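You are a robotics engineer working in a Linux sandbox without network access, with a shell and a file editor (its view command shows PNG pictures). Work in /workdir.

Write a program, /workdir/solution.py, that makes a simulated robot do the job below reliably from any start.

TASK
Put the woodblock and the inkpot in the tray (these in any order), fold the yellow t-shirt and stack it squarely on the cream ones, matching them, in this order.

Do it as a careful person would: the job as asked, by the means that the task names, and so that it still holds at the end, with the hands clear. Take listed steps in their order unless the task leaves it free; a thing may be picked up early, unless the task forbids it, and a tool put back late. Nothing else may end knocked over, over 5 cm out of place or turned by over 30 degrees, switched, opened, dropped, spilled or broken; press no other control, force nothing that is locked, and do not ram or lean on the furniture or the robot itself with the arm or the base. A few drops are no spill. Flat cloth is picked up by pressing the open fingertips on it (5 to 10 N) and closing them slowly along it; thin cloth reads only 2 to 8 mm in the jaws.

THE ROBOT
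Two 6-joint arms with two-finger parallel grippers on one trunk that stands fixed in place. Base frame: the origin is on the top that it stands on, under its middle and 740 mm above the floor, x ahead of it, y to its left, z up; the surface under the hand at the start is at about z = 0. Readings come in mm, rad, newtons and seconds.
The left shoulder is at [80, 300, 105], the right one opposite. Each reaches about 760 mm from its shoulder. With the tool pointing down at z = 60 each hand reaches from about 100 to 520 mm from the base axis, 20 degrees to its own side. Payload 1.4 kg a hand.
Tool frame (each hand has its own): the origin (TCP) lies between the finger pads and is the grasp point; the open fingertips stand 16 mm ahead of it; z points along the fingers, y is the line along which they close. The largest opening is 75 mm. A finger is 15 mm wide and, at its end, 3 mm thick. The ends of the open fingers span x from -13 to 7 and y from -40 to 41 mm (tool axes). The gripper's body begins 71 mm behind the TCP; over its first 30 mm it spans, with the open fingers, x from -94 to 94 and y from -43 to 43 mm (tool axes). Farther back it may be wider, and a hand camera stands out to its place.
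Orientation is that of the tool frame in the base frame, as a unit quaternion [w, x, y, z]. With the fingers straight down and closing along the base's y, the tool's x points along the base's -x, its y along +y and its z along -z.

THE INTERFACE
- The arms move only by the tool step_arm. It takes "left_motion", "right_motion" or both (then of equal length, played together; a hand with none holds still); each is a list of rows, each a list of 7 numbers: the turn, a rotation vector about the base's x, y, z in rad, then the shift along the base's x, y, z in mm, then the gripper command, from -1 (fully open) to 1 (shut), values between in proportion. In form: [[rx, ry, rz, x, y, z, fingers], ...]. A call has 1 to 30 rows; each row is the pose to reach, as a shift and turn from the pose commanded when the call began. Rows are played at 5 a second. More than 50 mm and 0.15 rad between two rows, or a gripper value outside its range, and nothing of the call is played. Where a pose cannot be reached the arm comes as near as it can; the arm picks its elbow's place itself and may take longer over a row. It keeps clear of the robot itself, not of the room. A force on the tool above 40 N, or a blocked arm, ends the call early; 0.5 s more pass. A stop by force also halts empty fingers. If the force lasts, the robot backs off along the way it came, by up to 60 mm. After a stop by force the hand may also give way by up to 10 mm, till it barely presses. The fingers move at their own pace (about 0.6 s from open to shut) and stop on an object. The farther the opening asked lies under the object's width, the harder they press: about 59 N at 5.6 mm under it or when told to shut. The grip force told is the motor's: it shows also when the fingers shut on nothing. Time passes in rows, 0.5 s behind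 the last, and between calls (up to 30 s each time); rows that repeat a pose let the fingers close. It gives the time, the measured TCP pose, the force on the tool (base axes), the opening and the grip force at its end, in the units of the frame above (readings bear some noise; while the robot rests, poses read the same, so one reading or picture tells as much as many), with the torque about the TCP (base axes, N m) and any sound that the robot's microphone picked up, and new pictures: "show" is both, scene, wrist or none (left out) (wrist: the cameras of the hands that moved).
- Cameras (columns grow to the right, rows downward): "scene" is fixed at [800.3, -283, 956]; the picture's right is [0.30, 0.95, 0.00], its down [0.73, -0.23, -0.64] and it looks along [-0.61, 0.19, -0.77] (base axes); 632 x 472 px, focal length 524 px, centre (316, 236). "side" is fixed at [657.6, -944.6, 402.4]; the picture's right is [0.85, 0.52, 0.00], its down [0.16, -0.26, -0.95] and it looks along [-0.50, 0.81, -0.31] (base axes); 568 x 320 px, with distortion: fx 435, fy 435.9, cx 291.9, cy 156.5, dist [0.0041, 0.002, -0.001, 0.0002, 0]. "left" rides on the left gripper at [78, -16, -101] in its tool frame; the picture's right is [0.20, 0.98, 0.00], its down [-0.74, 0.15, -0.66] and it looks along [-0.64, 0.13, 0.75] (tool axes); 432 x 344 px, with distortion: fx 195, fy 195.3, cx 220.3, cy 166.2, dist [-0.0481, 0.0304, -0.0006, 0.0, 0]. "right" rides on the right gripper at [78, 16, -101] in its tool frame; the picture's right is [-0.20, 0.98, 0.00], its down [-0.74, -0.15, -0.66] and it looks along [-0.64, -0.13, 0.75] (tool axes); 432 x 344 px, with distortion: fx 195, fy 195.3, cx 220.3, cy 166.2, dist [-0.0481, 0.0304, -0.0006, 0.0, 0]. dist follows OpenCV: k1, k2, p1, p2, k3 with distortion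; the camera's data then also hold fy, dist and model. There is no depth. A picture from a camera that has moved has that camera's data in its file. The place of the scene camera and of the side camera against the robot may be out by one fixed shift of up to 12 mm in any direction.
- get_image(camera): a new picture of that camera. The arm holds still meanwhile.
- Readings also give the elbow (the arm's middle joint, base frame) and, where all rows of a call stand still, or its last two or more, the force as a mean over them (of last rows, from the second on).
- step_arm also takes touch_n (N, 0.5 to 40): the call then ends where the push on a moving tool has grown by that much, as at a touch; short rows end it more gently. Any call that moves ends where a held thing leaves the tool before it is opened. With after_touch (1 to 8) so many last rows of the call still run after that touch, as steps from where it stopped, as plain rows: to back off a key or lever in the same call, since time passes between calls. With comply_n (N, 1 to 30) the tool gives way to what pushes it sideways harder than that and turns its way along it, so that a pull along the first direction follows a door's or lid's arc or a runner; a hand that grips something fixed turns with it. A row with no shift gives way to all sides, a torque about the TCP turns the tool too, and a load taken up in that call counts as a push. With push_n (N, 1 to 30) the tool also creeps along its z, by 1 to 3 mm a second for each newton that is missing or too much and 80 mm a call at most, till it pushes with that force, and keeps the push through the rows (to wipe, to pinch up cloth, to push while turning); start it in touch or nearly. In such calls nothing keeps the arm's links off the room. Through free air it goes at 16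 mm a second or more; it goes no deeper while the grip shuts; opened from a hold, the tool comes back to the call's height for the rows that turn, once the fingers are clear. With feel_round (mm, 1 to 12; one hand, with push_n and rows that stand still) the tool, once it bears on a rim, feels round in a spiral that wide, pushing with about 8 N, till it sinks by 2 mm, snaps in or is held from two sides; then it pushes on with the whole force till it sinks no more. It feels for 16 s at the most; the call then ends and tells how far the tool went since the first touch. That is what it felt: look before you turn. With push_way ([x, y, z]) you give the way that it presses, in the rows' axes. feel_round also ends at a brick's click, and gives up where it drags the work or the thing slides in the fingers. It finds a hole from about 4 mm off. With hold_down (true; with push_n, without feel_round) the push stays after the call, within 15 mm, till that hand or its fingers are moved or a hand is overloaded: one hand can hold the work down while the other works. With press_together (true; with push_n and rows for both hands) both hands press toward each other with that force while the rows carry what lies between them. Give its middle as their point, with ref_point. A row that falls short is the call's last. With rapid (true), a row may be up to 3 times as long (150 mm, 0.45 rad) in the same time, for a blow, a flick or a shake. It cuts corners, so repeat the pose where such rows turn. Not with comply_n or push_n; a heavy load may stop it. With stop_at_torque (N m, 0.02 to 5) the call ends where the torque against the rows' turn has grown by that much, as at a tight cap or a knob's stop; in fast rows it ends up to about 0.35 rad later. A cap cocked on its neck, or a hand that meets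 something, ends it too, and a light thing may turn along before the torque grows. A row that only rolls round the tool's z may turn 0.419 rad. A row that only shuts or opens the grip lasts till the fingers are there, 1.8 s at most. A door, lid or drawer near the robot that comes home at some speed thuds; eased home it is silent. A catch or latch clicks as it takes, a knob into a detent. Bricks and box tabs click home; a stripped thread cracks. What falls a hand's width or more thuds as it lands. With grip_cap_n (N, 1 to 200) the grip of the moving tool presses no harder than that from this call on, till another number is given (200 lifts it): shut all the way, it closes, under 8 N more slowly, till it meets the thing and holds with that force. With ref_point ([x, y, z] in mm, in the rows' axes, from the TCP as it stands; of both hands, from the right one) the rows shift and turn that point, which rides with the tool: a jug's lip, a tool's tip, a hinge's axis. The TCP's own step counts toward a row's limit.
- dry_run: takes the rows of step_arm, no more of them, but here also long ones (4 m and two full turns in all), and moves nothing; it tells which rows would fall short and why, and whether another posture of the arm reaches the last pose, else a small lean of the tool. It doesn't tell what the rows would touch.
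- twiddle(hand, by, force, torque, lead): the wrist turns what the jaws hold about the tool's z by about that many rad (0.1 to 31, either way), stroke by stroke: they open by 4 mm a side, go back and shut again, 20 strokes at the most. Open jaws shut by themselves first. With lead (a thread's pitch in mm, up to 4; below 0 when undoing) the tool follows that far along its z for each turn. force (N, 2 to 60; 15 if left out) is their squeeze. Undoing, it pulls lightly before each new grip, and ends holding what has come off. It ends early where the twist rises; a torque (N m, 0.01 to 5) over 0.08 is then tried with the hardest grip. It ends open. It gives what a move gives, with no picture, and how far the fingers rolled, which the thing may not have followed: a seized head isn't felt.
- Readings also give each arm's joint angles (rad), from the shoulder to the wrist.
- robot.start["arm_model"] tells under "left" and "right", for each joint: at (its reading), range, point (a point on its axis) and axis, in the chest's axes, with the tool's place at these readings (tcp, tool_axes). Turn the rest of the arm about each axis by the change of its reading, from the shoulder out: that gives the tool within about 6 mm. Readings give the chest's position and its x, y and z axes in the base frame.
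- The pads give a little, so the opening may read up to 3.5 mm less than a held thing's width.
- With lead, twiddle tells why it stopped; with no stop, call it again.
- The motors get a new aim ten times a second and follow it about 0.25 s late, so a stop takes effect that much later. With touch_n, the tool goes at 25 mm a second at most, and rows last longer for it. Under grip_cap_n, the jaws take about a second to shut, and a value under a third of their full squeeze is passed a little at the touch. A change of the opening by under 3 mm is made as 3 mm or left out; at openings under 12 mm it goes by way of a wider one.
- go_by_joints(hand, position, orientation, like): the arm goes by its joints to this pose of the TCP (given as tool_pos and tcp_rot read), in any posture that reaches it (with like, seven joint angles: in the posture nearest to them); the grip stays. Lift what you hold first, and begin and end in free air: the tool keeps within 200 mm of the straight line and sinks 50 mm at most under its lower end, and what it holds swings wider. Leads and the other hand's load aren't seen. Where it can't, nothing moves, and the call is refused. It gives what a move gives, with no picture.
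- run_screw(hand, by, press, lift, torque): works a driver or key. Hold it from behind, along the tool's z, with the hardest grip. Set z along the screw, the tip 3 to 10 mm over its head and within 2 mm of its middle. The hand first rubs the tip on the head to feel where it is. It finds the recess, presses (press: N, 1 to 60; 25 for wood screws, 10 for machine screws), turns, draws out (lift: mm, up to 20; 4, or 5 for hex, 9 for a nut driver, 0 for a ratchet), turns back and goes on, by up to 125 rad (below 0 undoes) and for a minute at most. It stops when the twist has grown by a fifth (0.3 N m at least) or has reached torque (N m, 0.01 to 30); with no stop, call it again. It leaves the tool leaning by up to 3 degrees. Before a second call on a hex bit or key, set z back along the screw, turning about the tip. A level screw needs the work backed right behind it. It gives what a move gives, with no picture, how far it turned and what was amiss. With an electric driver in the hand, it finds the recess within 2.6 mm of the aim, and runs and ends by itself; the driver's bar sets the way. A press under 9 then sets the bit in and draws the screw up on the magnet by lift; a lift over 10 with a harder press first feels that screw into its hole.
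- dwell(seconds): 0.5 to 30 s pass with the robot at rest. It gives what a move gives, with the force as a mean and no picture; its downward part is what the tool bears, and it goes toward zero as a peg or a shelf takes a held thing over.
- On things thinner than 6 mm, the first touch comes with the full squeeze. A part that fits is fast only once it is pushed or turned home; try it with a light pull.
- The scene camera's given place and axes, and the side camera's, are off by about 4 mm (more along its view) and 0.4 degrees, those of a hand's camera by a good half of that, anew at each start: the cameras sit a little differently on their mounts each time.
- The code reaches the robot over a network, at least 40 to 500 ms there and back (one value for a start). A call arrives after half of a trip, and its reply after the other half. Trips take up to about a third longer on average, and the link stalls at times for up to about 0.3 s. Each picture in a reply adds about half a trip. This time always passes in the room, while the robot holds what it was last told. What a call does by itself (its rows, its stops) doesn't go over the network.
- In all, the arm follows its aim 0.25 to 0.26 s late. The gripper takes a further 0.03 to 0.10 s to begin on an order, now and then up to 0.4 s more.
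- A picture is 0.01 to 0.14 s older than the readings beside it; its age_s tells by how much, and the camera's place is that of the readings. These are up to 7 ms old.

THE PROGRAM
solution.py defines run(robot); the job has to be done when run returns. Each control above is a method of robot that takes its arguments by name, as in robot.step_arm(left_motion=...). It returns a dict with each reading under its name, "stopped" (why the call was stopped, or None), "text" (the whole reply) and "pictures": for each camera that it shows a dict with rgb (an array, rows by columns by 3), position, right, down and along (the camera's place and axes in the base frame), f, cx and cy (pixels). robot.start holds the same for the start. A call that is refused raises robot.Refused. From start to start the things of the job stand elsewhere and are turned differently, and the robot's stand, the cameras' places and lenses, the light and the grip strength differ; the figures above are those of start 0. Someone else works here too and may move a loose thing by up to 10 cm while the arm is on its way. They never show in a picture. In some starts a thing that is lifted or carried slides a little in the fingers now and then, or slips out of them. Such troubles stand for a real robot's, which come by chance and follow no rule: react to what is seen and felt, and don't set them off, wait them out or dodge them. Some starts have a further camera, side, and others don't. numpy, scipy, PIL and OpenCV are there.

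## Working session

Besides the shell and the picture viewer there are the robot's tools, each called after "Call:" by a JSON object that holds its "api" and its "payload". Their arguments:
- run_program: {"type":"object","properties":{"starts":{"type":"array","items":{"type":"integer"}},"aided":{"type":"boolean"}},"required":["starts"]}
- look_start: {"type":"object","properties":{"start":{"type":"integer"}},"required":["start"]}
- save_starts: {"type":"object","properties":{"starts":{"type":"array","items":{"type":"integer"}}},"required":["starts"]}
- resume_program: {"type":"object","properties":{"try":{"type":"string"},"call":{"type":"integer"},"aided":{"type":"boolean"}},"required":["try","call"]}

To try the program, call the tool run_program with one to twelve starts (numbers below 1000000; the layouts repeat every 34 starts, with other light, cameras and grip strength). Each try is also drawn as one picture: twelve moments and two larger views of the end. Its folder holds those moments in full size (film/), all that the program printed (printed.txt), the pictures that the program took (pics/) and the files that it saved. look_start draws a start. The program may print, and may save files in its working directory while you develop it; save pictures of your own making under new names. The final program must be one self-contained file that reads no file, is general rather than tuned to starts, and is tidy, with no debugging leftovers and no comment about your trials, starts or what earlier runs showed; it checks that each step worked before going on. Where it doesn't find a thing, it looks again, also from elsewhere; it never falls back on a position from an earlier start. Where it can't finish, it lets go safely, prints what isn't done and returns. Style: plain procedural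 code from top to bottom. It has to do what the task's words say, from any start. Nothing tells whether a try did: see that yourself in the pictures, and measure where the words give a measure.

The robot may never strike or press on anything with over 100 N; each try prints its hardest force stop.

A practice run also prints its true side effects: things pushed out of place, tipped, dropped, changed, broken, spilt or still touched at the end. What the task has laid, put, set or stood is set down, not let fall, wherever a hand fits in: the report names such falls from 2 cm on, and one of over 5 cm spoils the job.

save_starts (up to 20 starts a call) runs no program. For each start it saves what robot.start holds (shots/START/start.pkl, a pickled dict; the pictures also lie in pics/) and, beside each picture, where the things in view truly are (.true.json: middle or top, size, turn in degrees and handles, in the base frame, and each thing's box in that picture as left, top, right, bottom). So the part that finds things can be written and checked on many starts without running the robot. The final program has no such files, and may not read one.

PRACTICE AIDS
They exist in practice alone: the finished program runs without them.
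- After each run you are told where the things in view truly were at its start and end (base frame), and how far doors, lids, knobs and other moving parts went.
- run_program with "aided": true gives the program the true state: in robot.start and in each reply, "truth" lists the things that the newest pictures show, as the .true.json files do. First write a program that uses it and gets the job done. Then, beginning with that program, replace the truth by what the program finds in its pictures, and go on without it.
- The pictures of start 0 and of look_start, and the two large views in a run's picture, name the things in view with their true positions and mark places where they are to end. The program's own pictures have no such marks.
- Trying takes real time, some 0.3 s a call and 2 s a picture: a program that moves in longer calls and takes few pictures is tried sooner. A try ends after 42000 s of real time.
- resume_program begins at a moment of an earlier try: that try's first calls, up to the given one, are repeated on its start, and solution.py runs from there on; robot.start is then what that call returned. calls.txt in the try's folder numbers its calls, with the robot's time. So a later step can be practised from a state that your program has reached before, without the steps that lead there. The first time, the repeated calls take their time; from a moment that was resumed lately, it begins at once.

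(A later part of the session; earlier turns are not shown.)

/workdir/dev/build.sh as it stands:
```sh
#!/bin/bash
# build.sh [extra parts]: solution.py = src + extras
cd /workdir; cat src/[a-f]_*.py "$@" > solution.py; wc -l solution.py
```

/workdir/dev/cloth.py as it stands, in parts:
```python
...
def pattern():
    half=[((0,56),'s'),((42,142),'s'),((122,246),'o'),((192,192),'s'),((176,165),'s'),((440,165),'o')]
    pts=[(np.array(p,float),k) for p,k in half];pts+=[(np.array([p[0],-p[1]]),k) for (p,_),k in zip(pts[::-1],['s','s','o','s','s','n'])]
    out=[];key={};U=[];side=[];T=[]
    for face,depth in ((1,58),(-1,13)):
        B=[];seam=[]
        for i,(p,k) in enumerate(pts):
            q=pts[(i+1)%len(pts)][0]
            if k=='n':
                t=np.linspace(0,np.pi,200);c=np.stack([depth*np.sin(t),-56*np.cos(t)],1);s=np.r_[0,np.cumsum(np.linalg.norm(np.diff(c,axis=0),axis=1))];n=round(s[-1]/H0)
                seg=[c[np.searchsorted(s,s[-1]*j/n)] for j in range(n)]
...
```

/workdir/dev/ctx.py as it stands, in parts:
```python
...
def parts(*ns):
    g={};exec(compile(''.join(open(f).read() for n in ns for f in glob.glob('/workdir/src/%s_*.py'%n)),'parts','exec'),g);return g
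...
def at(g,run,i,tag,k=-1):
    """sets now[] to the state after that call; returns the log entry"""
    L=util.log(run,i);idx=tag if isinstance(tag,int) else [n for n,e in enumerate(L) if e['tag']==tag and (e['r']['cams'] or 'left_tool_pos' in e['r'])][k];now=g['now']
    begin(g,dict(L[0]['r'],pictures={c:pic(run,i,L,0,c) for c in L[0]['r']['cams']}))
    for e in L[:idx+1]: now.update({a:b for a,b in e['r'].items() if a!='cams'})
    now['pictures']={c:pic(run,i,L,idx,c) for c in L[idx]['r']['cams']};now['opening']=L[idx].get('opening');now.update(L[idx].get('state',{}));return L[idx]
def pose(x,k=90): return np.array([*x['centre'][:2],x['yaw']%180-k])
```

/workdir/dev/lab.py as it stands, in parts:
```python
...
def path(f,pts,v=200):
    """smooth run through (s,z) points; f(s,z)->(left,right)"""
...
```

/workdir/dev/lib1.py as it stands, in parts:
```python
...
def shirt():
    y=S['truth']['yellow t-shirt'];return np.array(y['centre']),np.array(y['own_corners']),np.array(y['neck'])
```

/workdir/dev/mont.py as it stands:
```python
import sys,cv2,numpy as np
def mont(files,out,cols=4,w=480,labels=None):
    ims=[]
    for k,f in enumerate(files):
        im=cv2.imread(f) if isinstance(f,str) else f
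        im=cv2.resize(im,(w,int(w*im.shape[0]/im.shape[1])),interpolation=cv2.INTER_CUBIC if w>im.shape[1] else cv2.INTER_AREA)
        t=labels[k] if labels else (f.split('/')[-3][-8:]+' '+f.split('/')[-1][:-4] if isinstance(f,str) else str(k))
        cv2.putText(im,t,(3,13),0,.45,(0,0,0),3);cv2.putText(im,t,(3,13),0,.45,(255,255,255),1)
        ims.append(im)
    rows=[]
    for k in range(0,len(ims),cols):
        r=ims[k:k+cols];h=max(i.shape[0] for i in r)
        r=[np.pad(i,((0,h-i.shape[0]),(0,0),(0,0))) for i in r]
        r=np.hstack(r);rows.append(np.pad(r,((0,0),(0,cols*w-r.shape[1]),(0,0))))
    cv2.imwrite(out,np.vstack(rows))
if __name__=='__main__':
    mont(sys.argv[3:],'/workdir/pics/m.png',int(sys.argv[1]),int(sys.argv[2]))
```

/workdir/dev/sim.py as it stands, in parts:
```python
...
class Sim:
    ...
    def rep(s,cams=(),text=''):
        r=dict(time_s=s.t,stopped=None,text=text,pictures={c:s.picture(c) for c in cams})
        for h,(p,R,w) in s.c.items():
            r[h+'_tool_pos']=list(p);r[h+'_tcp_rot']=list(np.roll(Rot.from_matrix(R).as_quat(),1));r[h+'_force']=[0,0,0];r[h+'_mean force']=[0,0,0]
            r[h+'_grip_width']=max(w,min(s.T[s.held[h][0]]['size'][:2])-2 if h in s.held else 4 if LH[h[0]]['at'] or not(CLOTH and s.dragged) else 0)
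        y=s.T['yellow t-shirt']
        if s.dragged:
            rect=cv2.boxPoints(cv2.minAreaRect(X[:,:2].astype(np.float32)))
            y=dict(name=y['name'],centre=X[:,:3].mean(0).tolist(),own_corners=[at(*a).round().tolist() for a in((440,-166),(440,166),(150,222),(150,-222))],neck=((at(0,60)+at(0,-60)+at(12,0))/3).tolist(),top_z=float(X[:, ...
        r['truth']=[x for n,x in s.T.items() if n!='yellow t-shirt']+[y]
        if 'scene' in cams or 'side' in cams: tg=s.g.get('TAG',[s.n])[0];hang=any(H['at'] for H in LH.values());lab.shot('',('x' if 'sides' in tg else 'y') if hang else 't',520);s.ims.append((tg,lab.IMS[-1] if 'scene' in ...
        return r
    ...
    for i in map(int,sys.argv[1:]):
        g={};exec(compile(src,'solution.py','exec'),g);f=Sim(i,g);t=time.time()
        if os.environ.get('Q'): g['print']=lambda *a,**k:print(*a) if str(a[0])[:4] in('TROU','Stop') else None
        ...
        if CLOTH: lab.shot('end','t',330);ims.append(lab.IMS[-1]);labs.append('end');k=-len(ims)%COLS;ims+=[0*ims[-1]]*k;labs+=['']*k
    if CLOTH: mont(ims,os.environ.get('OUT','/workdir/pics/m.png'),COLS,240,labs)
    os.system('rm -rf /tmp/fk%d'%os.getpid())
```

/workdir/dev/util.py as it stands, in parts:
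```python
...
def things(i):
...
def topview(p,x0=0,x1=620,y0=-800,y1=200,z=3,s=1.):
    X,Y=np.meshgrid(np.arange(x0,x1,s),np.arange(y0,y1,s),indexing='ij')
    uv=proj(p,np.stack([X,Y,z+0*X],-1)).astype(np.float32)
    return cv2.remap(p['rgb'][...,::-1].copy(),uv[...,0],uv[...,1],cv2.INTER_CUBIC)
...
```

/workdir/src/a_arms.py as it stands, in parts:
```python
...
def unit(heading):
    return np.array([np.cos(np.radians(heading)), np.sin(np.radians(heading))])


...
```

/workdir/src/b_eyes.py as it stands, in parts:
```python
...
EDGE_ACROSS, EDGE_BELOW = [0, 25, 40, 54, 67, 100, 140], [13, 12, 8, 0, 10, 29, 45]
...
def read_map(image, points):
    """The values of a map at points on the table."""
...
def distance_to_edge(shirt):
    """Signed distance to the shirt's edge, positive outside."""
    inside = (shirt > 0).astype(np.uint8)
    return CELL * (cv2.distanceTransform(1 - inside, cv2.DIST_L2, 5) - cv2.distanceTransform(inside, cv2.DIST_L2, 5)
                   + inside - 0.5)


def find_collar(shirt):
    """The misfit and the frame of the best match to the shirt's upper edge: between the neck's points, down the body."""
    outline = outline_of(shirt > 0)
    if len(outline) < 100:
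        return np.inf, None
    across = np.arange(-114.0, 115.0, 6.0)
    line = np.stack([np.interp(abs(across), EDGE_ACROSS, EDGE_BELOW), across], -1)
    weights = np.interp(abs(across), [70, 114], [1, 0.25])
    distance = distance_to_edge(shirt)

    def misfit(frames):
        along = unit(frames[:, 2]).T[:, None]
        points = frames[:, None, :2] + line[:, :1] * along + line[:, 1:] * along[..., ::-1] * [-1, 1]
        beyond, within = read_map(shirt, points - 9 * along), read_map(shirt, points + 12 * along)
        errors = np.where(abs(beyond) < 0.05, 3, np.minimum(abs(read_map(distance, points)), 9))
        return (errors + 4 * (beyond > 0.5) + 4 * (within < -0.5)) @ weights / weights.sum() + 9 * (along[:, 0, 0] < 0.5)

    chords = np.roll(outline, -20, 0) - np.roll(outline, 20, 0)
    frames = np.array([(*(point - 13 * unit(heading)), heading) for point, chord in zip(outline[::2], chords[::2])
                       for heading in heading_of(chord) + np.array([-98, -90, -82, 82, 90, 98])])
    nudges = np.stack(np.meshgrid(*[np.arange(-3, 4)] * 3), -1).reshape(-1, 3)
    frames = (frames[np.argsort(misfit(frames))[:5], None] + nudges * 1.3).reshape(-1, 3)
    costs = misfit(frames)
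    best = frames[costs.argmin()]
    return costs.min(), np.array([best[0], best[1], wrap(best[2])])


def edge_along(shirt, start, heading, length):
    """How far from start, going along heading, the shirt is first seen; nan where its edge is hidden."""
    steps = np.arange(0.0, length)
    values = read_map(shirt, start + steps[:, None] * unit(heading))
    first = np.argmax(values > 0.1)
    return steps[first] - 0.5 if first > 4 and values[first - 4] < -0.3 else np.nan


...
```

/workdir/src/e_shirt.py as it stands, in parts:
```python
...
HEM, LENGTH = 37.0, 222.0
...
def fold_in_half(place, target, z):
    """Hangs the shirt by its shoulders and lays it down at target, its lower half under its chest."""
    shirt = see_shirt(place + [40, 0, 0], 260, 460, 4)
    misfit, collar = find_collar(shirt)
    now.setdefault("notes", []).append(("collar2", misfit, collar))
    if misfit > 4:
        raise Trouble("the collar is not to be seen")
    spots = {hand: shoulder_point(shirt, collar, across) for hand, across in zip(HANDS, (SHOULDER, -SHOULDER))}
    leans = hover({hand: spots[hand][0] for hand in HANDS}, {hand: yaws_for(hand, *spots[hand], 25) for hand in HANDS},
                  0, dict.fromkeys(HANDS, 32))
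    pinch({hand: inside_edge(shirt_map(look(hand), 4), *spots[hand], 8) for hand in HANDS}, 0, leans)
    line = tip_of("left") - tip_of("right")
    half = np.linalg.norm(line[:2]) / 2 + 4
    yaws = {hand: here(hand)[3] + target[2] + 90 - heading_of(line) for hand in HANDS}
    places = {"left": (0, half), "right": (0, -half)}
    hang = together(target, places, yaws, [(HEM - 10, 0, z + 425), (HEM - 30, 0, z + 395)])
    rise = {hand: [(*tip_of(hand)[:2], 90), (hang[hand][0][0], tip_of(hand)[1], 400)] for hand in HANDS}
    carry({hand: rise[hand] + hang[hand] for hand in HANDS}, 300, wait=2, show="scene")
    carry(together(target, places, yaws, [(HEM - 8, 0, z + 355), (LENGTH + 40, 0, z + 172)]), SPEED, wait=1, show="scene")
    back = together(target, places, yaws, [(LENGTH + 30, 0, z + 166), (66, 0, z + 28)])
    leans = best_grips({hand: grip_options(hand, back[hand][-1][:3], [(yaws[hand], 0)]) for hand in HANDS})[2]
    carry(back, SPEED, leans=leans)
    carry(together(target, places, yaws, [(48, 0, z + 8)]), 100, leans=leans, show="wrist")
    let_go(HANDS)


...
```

View /workdir/pics/m.png

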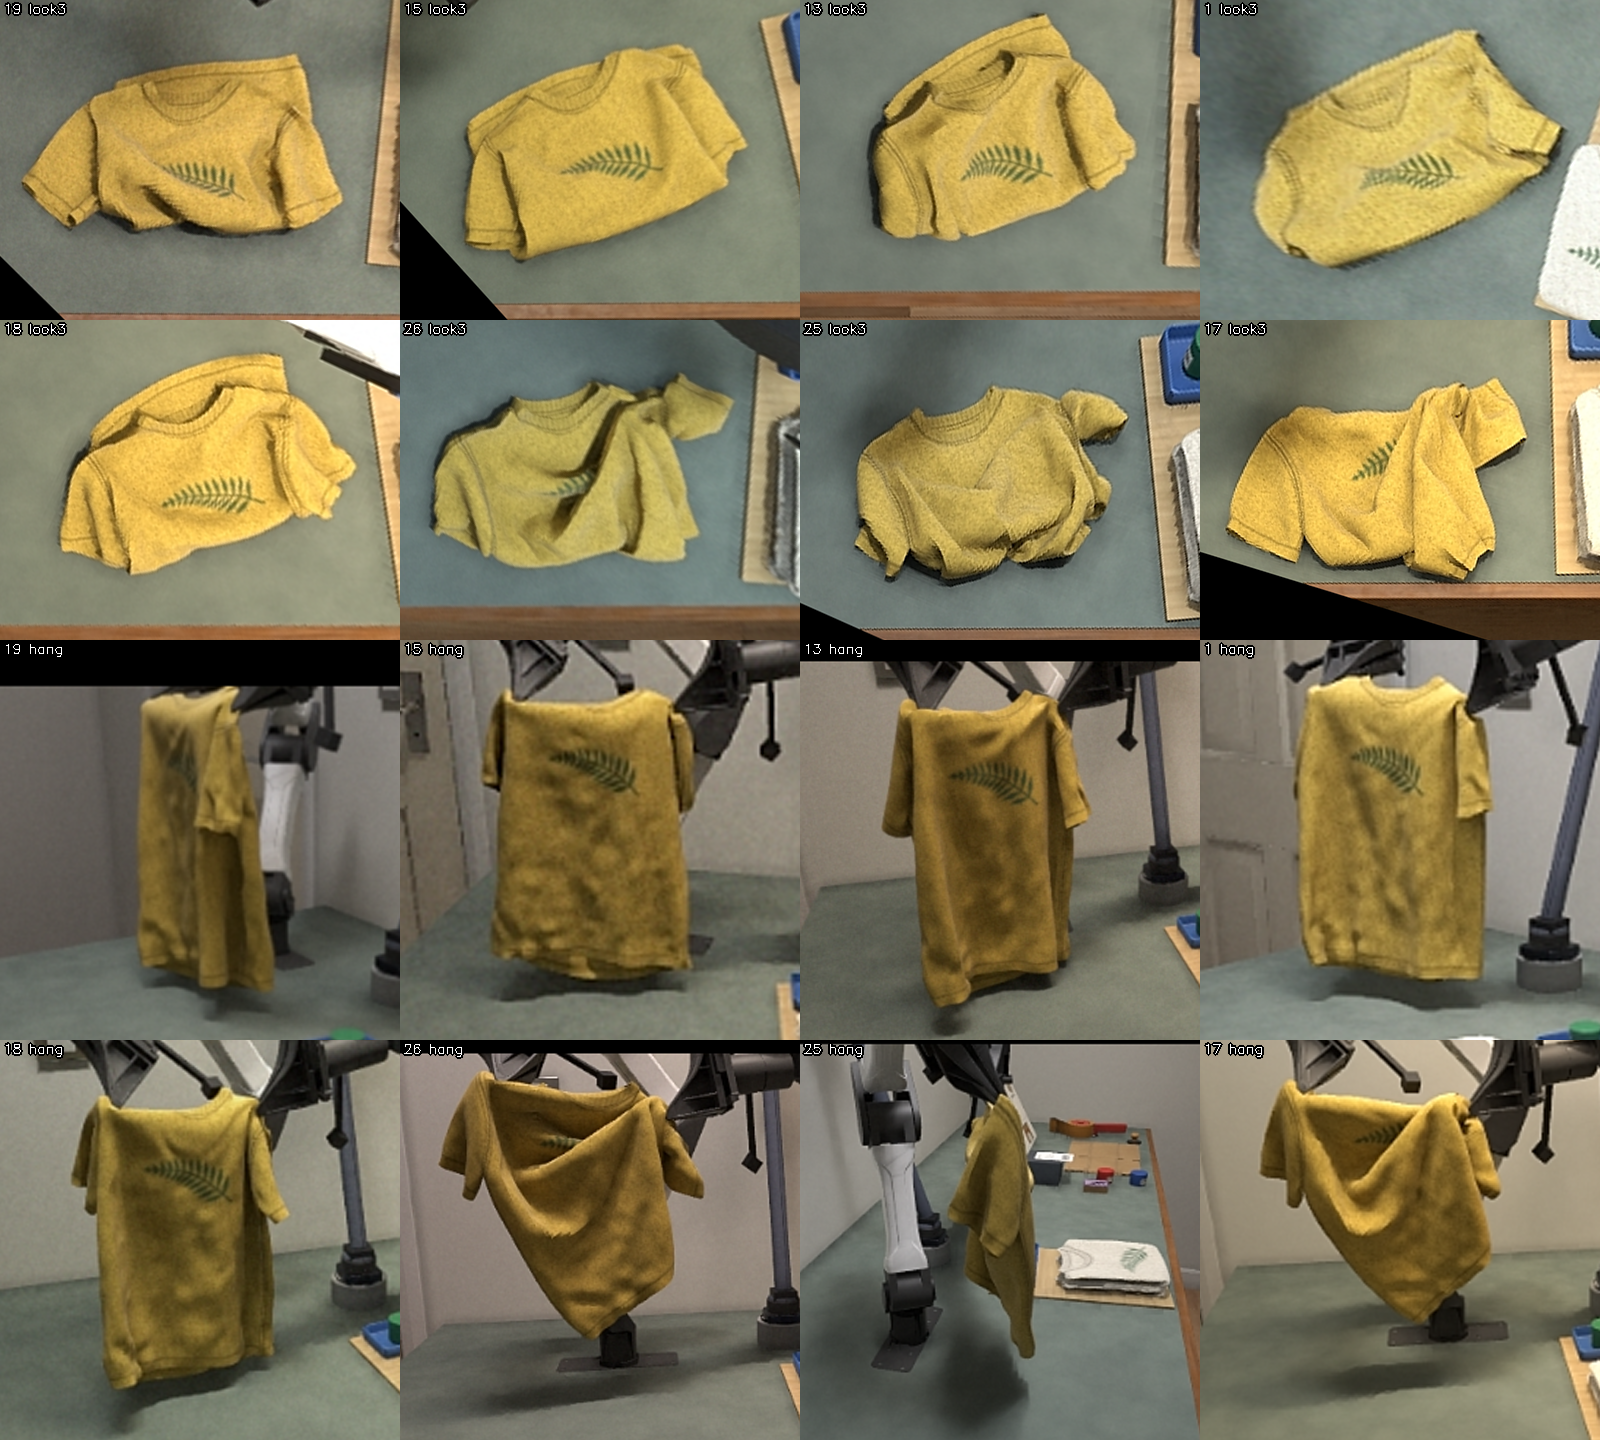

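```bash
cd /workdir; python3 - <<'E'
p='dev/cloth.py';s=open(p).read()
s=s.replace("half=[((0,56),'s'),((42,142),'s'),((122,246),'o'),((192,192),'s'),((176,165),'s'),((440,165),'o')]","half=[((0,56),'s'),((29,100),'s'),((45,140),'s'),((140,230),'o'),((198,178),'s'),((180,163),'s'),((428,163),'o')]")
s=s.replace("['s','s','o','s','s','n']","['s','s','o','s','s','s','n']")
open(p,'w').write(s)
p='src/e_shirt.py';s=open(p).read()
s=s.replace("[(HEM - 10, 0, z + 425), (HEM - 30, 0, z + 395)]","[(HEM + 10, 0, z + 420), (HEM + 5, 0, z + 395)]").replace("(HEM - 8, 0, z + 355)","(HEM + 20, 0, z + 362)")
open(p,'w').write(s)
p='dev/sim.py';s=open(p).read()
s=s.replace("436-X","426-X").replace("(150,222),(150,-222)","(165,205),(165,-205)")
open(p,'w').write(s)
E
rm -f /tmp/dragged.npy /tmp/H*.npy; dev/build.sh dev/spy.py; (N="collar1 collar2 collar3 plan shift lengths" Q=1 NOCLOTH=1 python3 dev/sim.py 0 3 9 19 2>&1 | tail -20) & N="collar1 collar2 collar3 plan shift lengths" Q=1 python3 dev/sim.py 0 2>&1 | tail; wait
```

```text
950 solution.py
Stopped: the collar is not to be seen. Not done: fold and stack the shirt.
start 0 time 58.4 calls 29 cpu 10.8 {} 
('shift', array([8.5, 5.1]), array([165.1,  47.8,  -2. ]), array([354. ,  45.1,   0. ])) ('collar1', 1.3941734167022837, array([ 207. , -299. ,   -8.9])) ('plan', array([243. ,  85.1,   0. ]), 48.0, -1) ('collar2', 4.073795877272884, array([ 201. , -210. ,   -1.3]))
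   strain {}
Stopped: the collar is not to be seen. Not done: fold and stack the shirt.
start 3 time 57.2 calls 29 cpu 4.1 {} 
('shift', array([9.7, 3.1]), array([237.7,  17.8,  -9. ]), array([431.4, -10.9,  -7. ])) ('collar1', 1.9735817453927464, array([ 207.9, -348.4,   -9.9])) ('plan', array([316.4, -37. ,  -7. ]), 48.0, 1) ('collar2', 4.224536271765828, array([ 201. , -256.1,   -1.3]))
   strain {}
Stopped: the collar is not to be seen. Not done: fold and stack the shirt.
start 9 time 70.0 calls 33 cpu 5.2 {} 
('shift', array([-1.4, -3.6]), array([145.4,  52.7,   8. ]), array([333.1,  76.5,   7. ])) ('collar1', 1.5239278731246793, array([ 206.5, -275.2,   -8.6])) ('plan', array([218.1, 102.7,   7. ]), 48.0, -1) ('collar2', 4.075333643953005, array([ 199. , -200.7,    0. ]))
   strain {}
Stopped: the collar is not to be seen. Not done: fold and stack the shirt.
start 19 time 60.0 calls 29 cpu 4.1 {} 
('shift', array([ 1.4, -3.4]), array([217.9, 206.2,  -5. ]), array([411. , 192.5,   0. ])) ('collar1', 1.3280406435253098, array([ 207.3, -166.9,  -10. ])) ('plan', array([300. , 212.5,   0. ]), 48.0, -1) ('collar2', 4.178007301853763, array([ 201. , -213.4,    1.3]))
   strain {}
start 0 time 100.8 calls 50 cpu 50.2 {} W 202 L 274 y0 -104 y1 98 x0 -150 x1 124 wn 178 wf 190 fill 84 neck -3 top 47 med 22 sd 11 steep 29
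('shift', array([8.5, 5.1]), array([165.1,  47.8,  -2. ]), array([354. ,  45.1,   0. ])) ('collar1', 1.3941734167022837, array([ 207. , -299. ,   -8.9])) ('plan', array([243. ,  85.1,   0. ]), 48.0, -1) ('collar2', 2.399953119456768, array([ 201.8, -299.4,    7. ])) ('collar3', 2.505664753458566, array([242.5,  78.1,  -8.6])) ('lengths', [219.5, 232.5, 234.5])
   strain {}
```

View /workdir/pics/m.png

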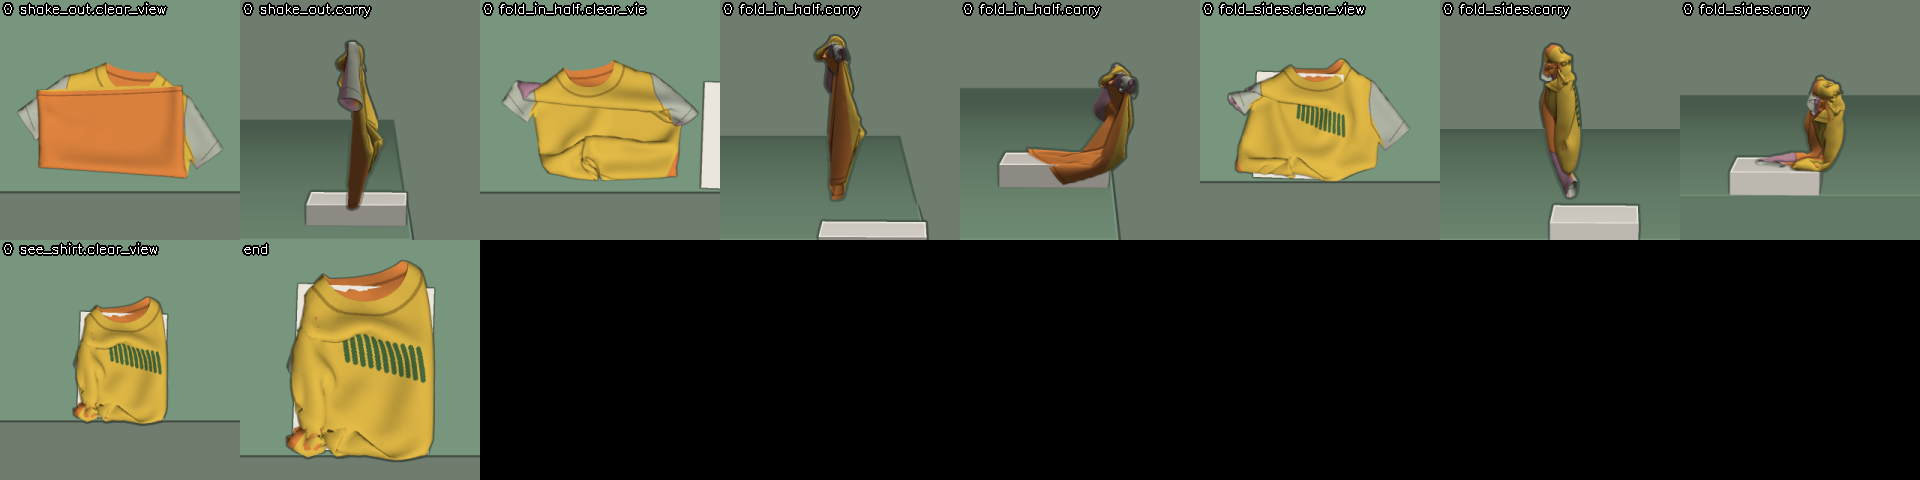

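```bash
cd /workdir; python3 - <<'E'
p='dev/sim.py';s=open(p).read()
s=s.replace("X[:,0]=np.minimum(X[:,0],426-X[:,0]);X[:,:2]+=","X[:,0]=np.minimum(X[:,0],500-X[:,0]);X[:,:2]+=").replace("426-X[:,0])-44","460-X[:,0])-48")
s=s.replace("g);f=Sim(i,g)","g);exec(os.environ.get('SET',''),g);f=Sim(i,g)").replace("COLS,240,labs","COLS,int(os.environ.get('W',240)),labs")
open(p,'w').write(s)
E
cat > dev/pair.sh <<'E'
#!/bin/bash
# pair.sh "env a" "starts a" "env b" "starts b"
cd /workdir; export Q=1
(eval "$1 OUT=/tmp/o0.png python3 dev/sim.py $2" >/tmp/a.txt 2>&1 & eval "$3 OUT=/tmp/o1.png python3 dev/sim.py $4" >/tmp/b.txt 2>&1; wait); cat /tmp/a.txt /tmp/b.txt | grep -v "strain {}"
[ -z "$NOCLOTH" ] && python3 -c "
import cv2,numpy as np
cv2.imwrite('/workdir/pics/m.png',np.vstack([cv2.imread('/tmp/o%d.png'%k) for k in (0,1)]))"
true
E
chmod +x dev/pair.sh; export TAGS="half.clear sides.clear" COLS=6 W=300;  dev/pair.sh "SET=HOOK=0" "0 3" "SET=HOOK=25" "0 3"
```

```text
Stopped: the fingers do not get hold of the shirt. Not done: fold and stack the shirt.
start 0 time 75.0 calls 39 cpu 22.0 {('fold_in_half.hover', 'gap'): -15, ('fold_in_half.pinch', 'gap'): -8, ('fold_in_half.let_go', 'gap'): -8} 
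   strain {('fold_in_half.hover', 'l'): 12.3, ('fold_in_half.hover', 'r'): 11.6, ('fold_in_half.pinch', 'l'): 10.4, ('fold_in_half.pinch', 'r'): 8.8}
start 3 time 98.8 calls 50 cpu 41.9 {} W 216 L 248 y0 -102 y1 114 x0 -122 x1 126 wn 194 wf 216 fill 85 neck 9 top 49 med 25 sd 11 steep 7
Stopped: the collar is not to be seen. Not done: fold and stack the shirt.
start 0 time 58.2 calls 29 cpu 12.6 {} 
Stopped: the collar is not to be seen. Not done: fold and stack the shirt.
start 3 time 57.0 calls 29 cpu 12.7 {} 
```

View /workdir/pics/m.png

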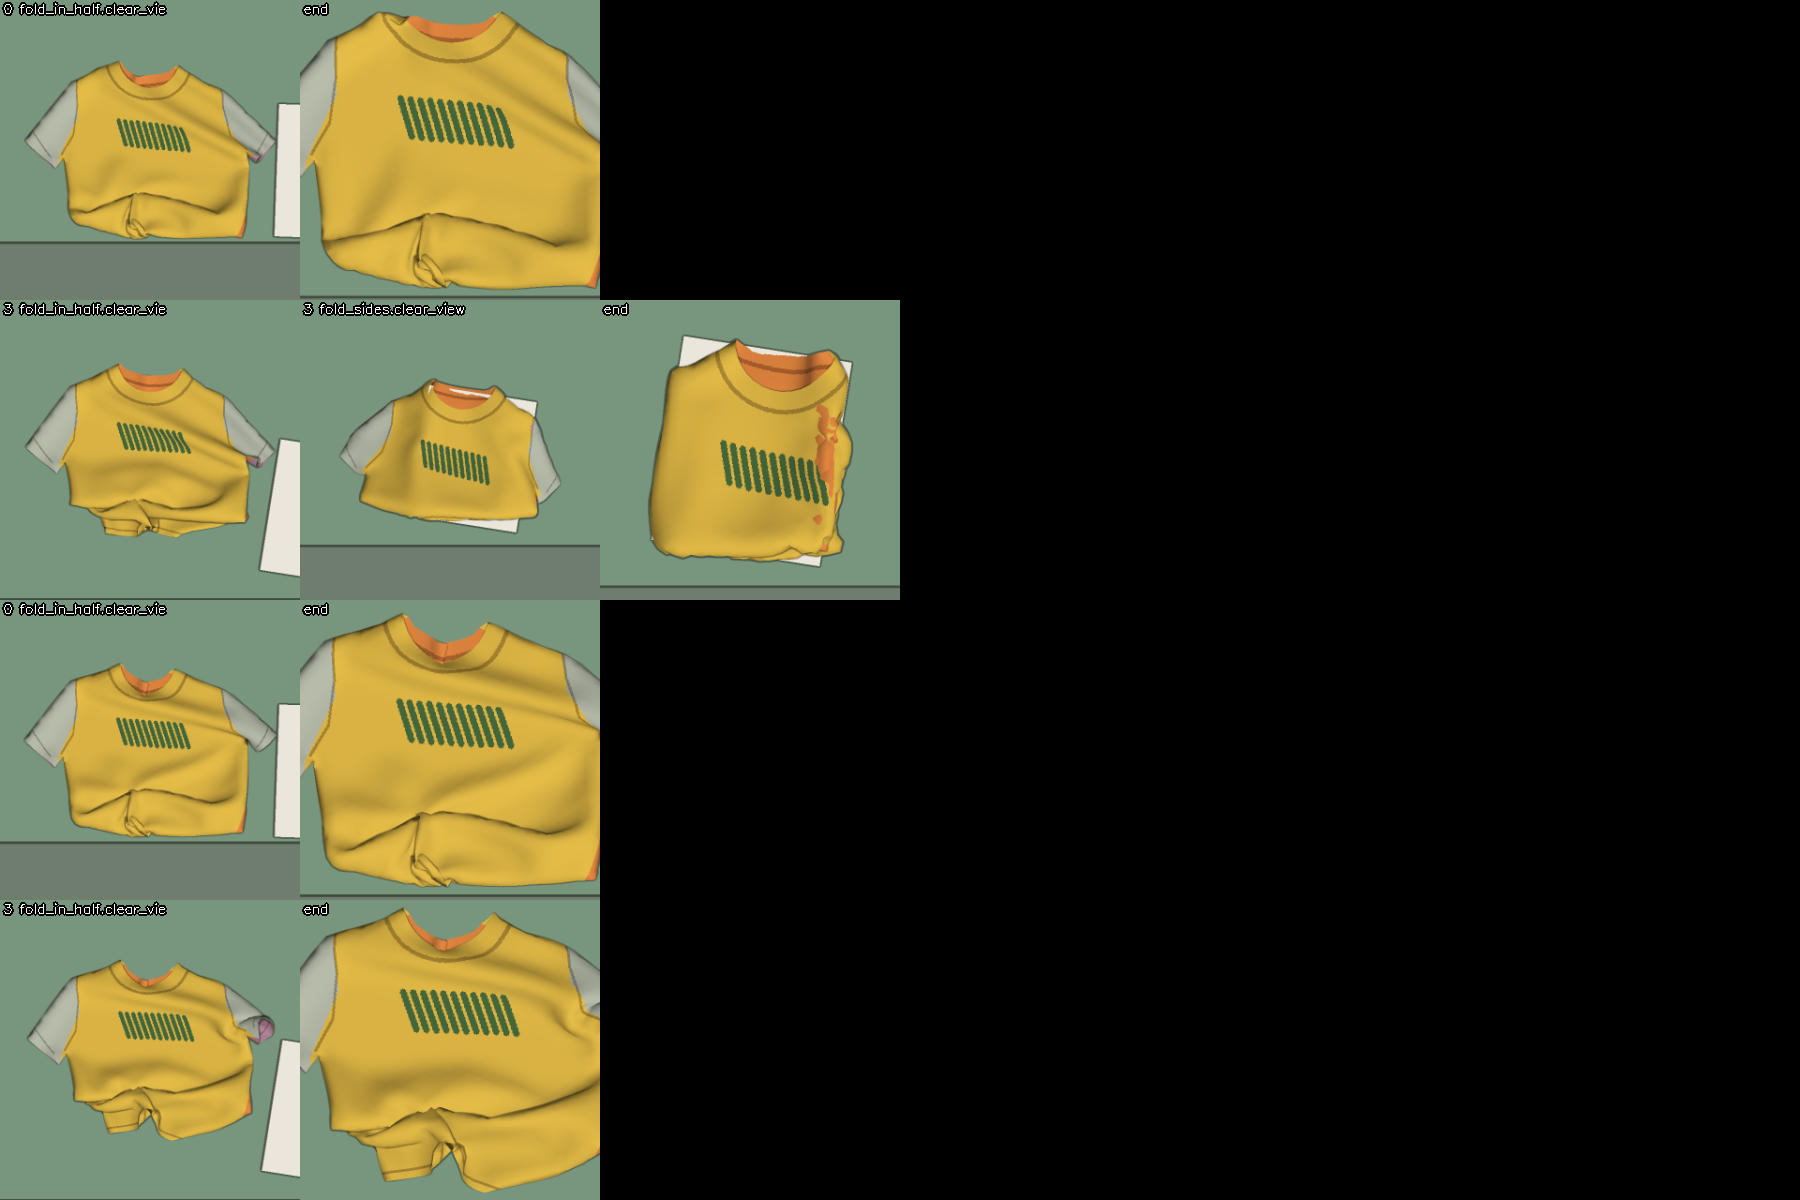

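```bash
cd /workdir; python3 - <<'E'
p='src/b_eyes.py';s=open(p).read()
a=s.index('def find_collar');b=s.index('def edge_along')
s=s[:a]+'''def find_collar(shirt, guess, doubt):
    """The misfit and the frame of the shirt's upper edge (between the neck's points, down the body) near a guess."""
    across = np.arange(-132.0, 133.0, 6.0)
    line = np.stack([np.interp(abs(across), EDGE_ACROSS, EDGE_BELOW), across], -1)
    weights = np.interp(abs(across), [70, 132], [1, 0.5])
    # The back of the neck may lie lower than it does on a flat shirt.
    leeway = np.interp(abs(across), [20, 50], [0.3, 1])
    distance = distance_to_edge(shirt)

    def misfit(frames):
        along = unit(frames[:, 2]).T[:, None]
        points = frames[:, None, :2] + line[:, :1] * along + line[:, 1:] * along[..., ::-1] * [-1, 1]
        beyond, outside = read_map(shirt, points - 9 * along), read_map(distance, points)
        errors = np.where(abs(beyond) < 0.05, 3, np.minimum(np.maximum(-outside, outside * leeway), 9))
        return (errors + 4 * (beyond > 0.5)) @ weights / weights.sum()

    steps = np.stack(np.meshgrid(*[np.linspace(-1, 1, 25)] * 3), -1).reshape(-1, 3)
    frames = guess + steps * doubt
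    for spread in (0.12, 0.02):
        costs = misfit(frames) + 0.6 * (((frames - guess) / doubt) ** 2).sum(1)
        frames = frames[costs.argmin()] + steps[::7] * spread * doubt
    return misfit(frames).min(), frames[misfit(frames).argmin()]


'''+s[b:]
open(p,'w').write(s)
E
cat > /tmp/l5.py <<'E'
import sys;sys.path.insert(0,'/workdir/dev')
from ctx import *
import time
np.set_printoptions(precision=0,suppress=True,linewidth=200,legacy='1.25')
g=parts('a','b');now=g['now'];ims=[];labs=[]
for run,ids in((5,(0,6,22,17,28,19,15,1,8,11,3,13)),(6,(19,15,13,1,3,18,26,25,6,17,24,9))):
  for i in ids:
    out=[];L=util.log(run,i);T=util.things(i)
    idx=[n for n,e in enumerate(L) if e['tag']=='look2' and 'scene' in e['r']['cams']]
    at(g,run,i,idx[0]-1);TT=g['tip_of']('right')
    e=at(g,run,i,idx[0]);cam=g['look']('scene');tr=g['find']('tray',cam);sh=pose(T['tray'])-tr if tr is not None else np.zeros(3);y=util.yel(e)
    guess=np.array([TT[0]-70,TT[1]-215,-10]) if TT[0]>290 else np.array([TT[0],TT[1]-215,-10]);t=time.time()
    m,c=g['find_collar'](g['shirt_map'](cam,4),guess,np.array([70,70,35]))
    print(run,i,'T',TT[:2],'neck-T',y['neck'][:2]-TT[:2],'%.1f %s %.0f'%(m,g['in_frame'](c+sh*[1,1,0],y['neck']),c[2]),round(time.time()-t,2))
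    im=util.topview(cam,TT[0]-220,TT[0]+160,TT[1]-450,TT[1]+50,4,1.6)
    for v in range(-132,133,12): q=(g['placed'](c,np.interp(abs(v),g['EDGE_ACROSS'],g['EDGE_BELOW']),v)-[TT[0]-220,TT[1]-450])/1.6;cv2.circle(im,(int(q[1]),int(q[0])),1,(0,0,255),-1)
    ims.append(im);labs.append('%d %d %.1f'%(run,i,m))
mont(ims,'/workdir/pics/m.png',6,312,labs)
E
python3 /tmp/l5.py
```

```text
5 0 T [322. -95.] neck-T [ -88. -170.] 1.3 [13.  0.] -23 0.09
5 6 T [ 323. -151.] neck-T [-105. -149.] 2.1 [13.  1.] -37 0.07
5 22 T [ 319. -135.] neck-T [ -30. -177.] 3.5 [12. -6.] 14 0.08
5 17 T [ 323. -142.] neck-T [-106. -146.] 1.7 [14. -2.] -33 0.07
5 28 T [ 322. -123.] neck-T [-106. -169.] 0.7 [15. -4.] -24 0.07
5 19 T [324.  40.] neck-T [ -77. -191.] 1.3 [14. -6.] -13 0.07
5 15 T [320. -56.] neck-T [ -77. -189.] 1.1 [6. 0.] -12 0.07
5 1 T [322.  41.] neck-T [ -69. -190.] 1.0 [12.  4.] -7 0.07
5 8 T [324.  44.] neck-T [-113. -112.] 3.9 [ 26. 105.] 5 0.07
5 11 T [323.  -6.] neck-T [ -23. -210.] 4.8 [13. 24.] 4 0.08
5 3 T [ 320. -143.] neck-T [ -64. -189.] 1.0 [10. -7.] -6 0.08
5 13 T [322. -78.] neck-T [ -82. -203.] 1.1 [14.  9.] -11 0.07
6 19 T [319.  34.] neck-T [ -87. -210.] 1.0 [13. -7.] -8 0.07
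6 15 T [255. -62.] neck-T [ -33. -200.] 1.2 [8. 2.] -0 0.07
6 13 T [316. -80.] neck-T [ -82. -219.] 1.2 [16.  8.] -6 0.07
6 1 T [254.  39.] neck-T [ -23. -196.] 1.2 [11.  1.] 6 0.08
6 3 T [ 255. -141.] neck-T [  -3. -192.] 3.3 [15. -7.] -4 0.08
6 18 T [318. -72.] neck-T [ -86. -205.] 1.3 [18. -3.] -6 0.08
6 26 T [255. -79.] neck-T [ -42. -184.] 1.3 [15. 17.] -9 0.08
6 25 T [ 254. -139.] neck-T [ -38. -190.] 1.5 [14. -4.] -6 0.07
6 6 T [ 254. -154.] neck-T [ -47. -170.] 3.1 [16.  3.] -35 0.07
6 17 T [ 255. -145.] neck-T [ -52. -165.] 3.0 [14. -4.] -25 0.08
6 24 T [256. -46.] neck-T [ -15. -168.] 3.9 [28. 11.] -28 0.07
6 9 T [258. -71.] neck-T [  84. -146.] 4.3 [70. -6.] 26 0.08
```

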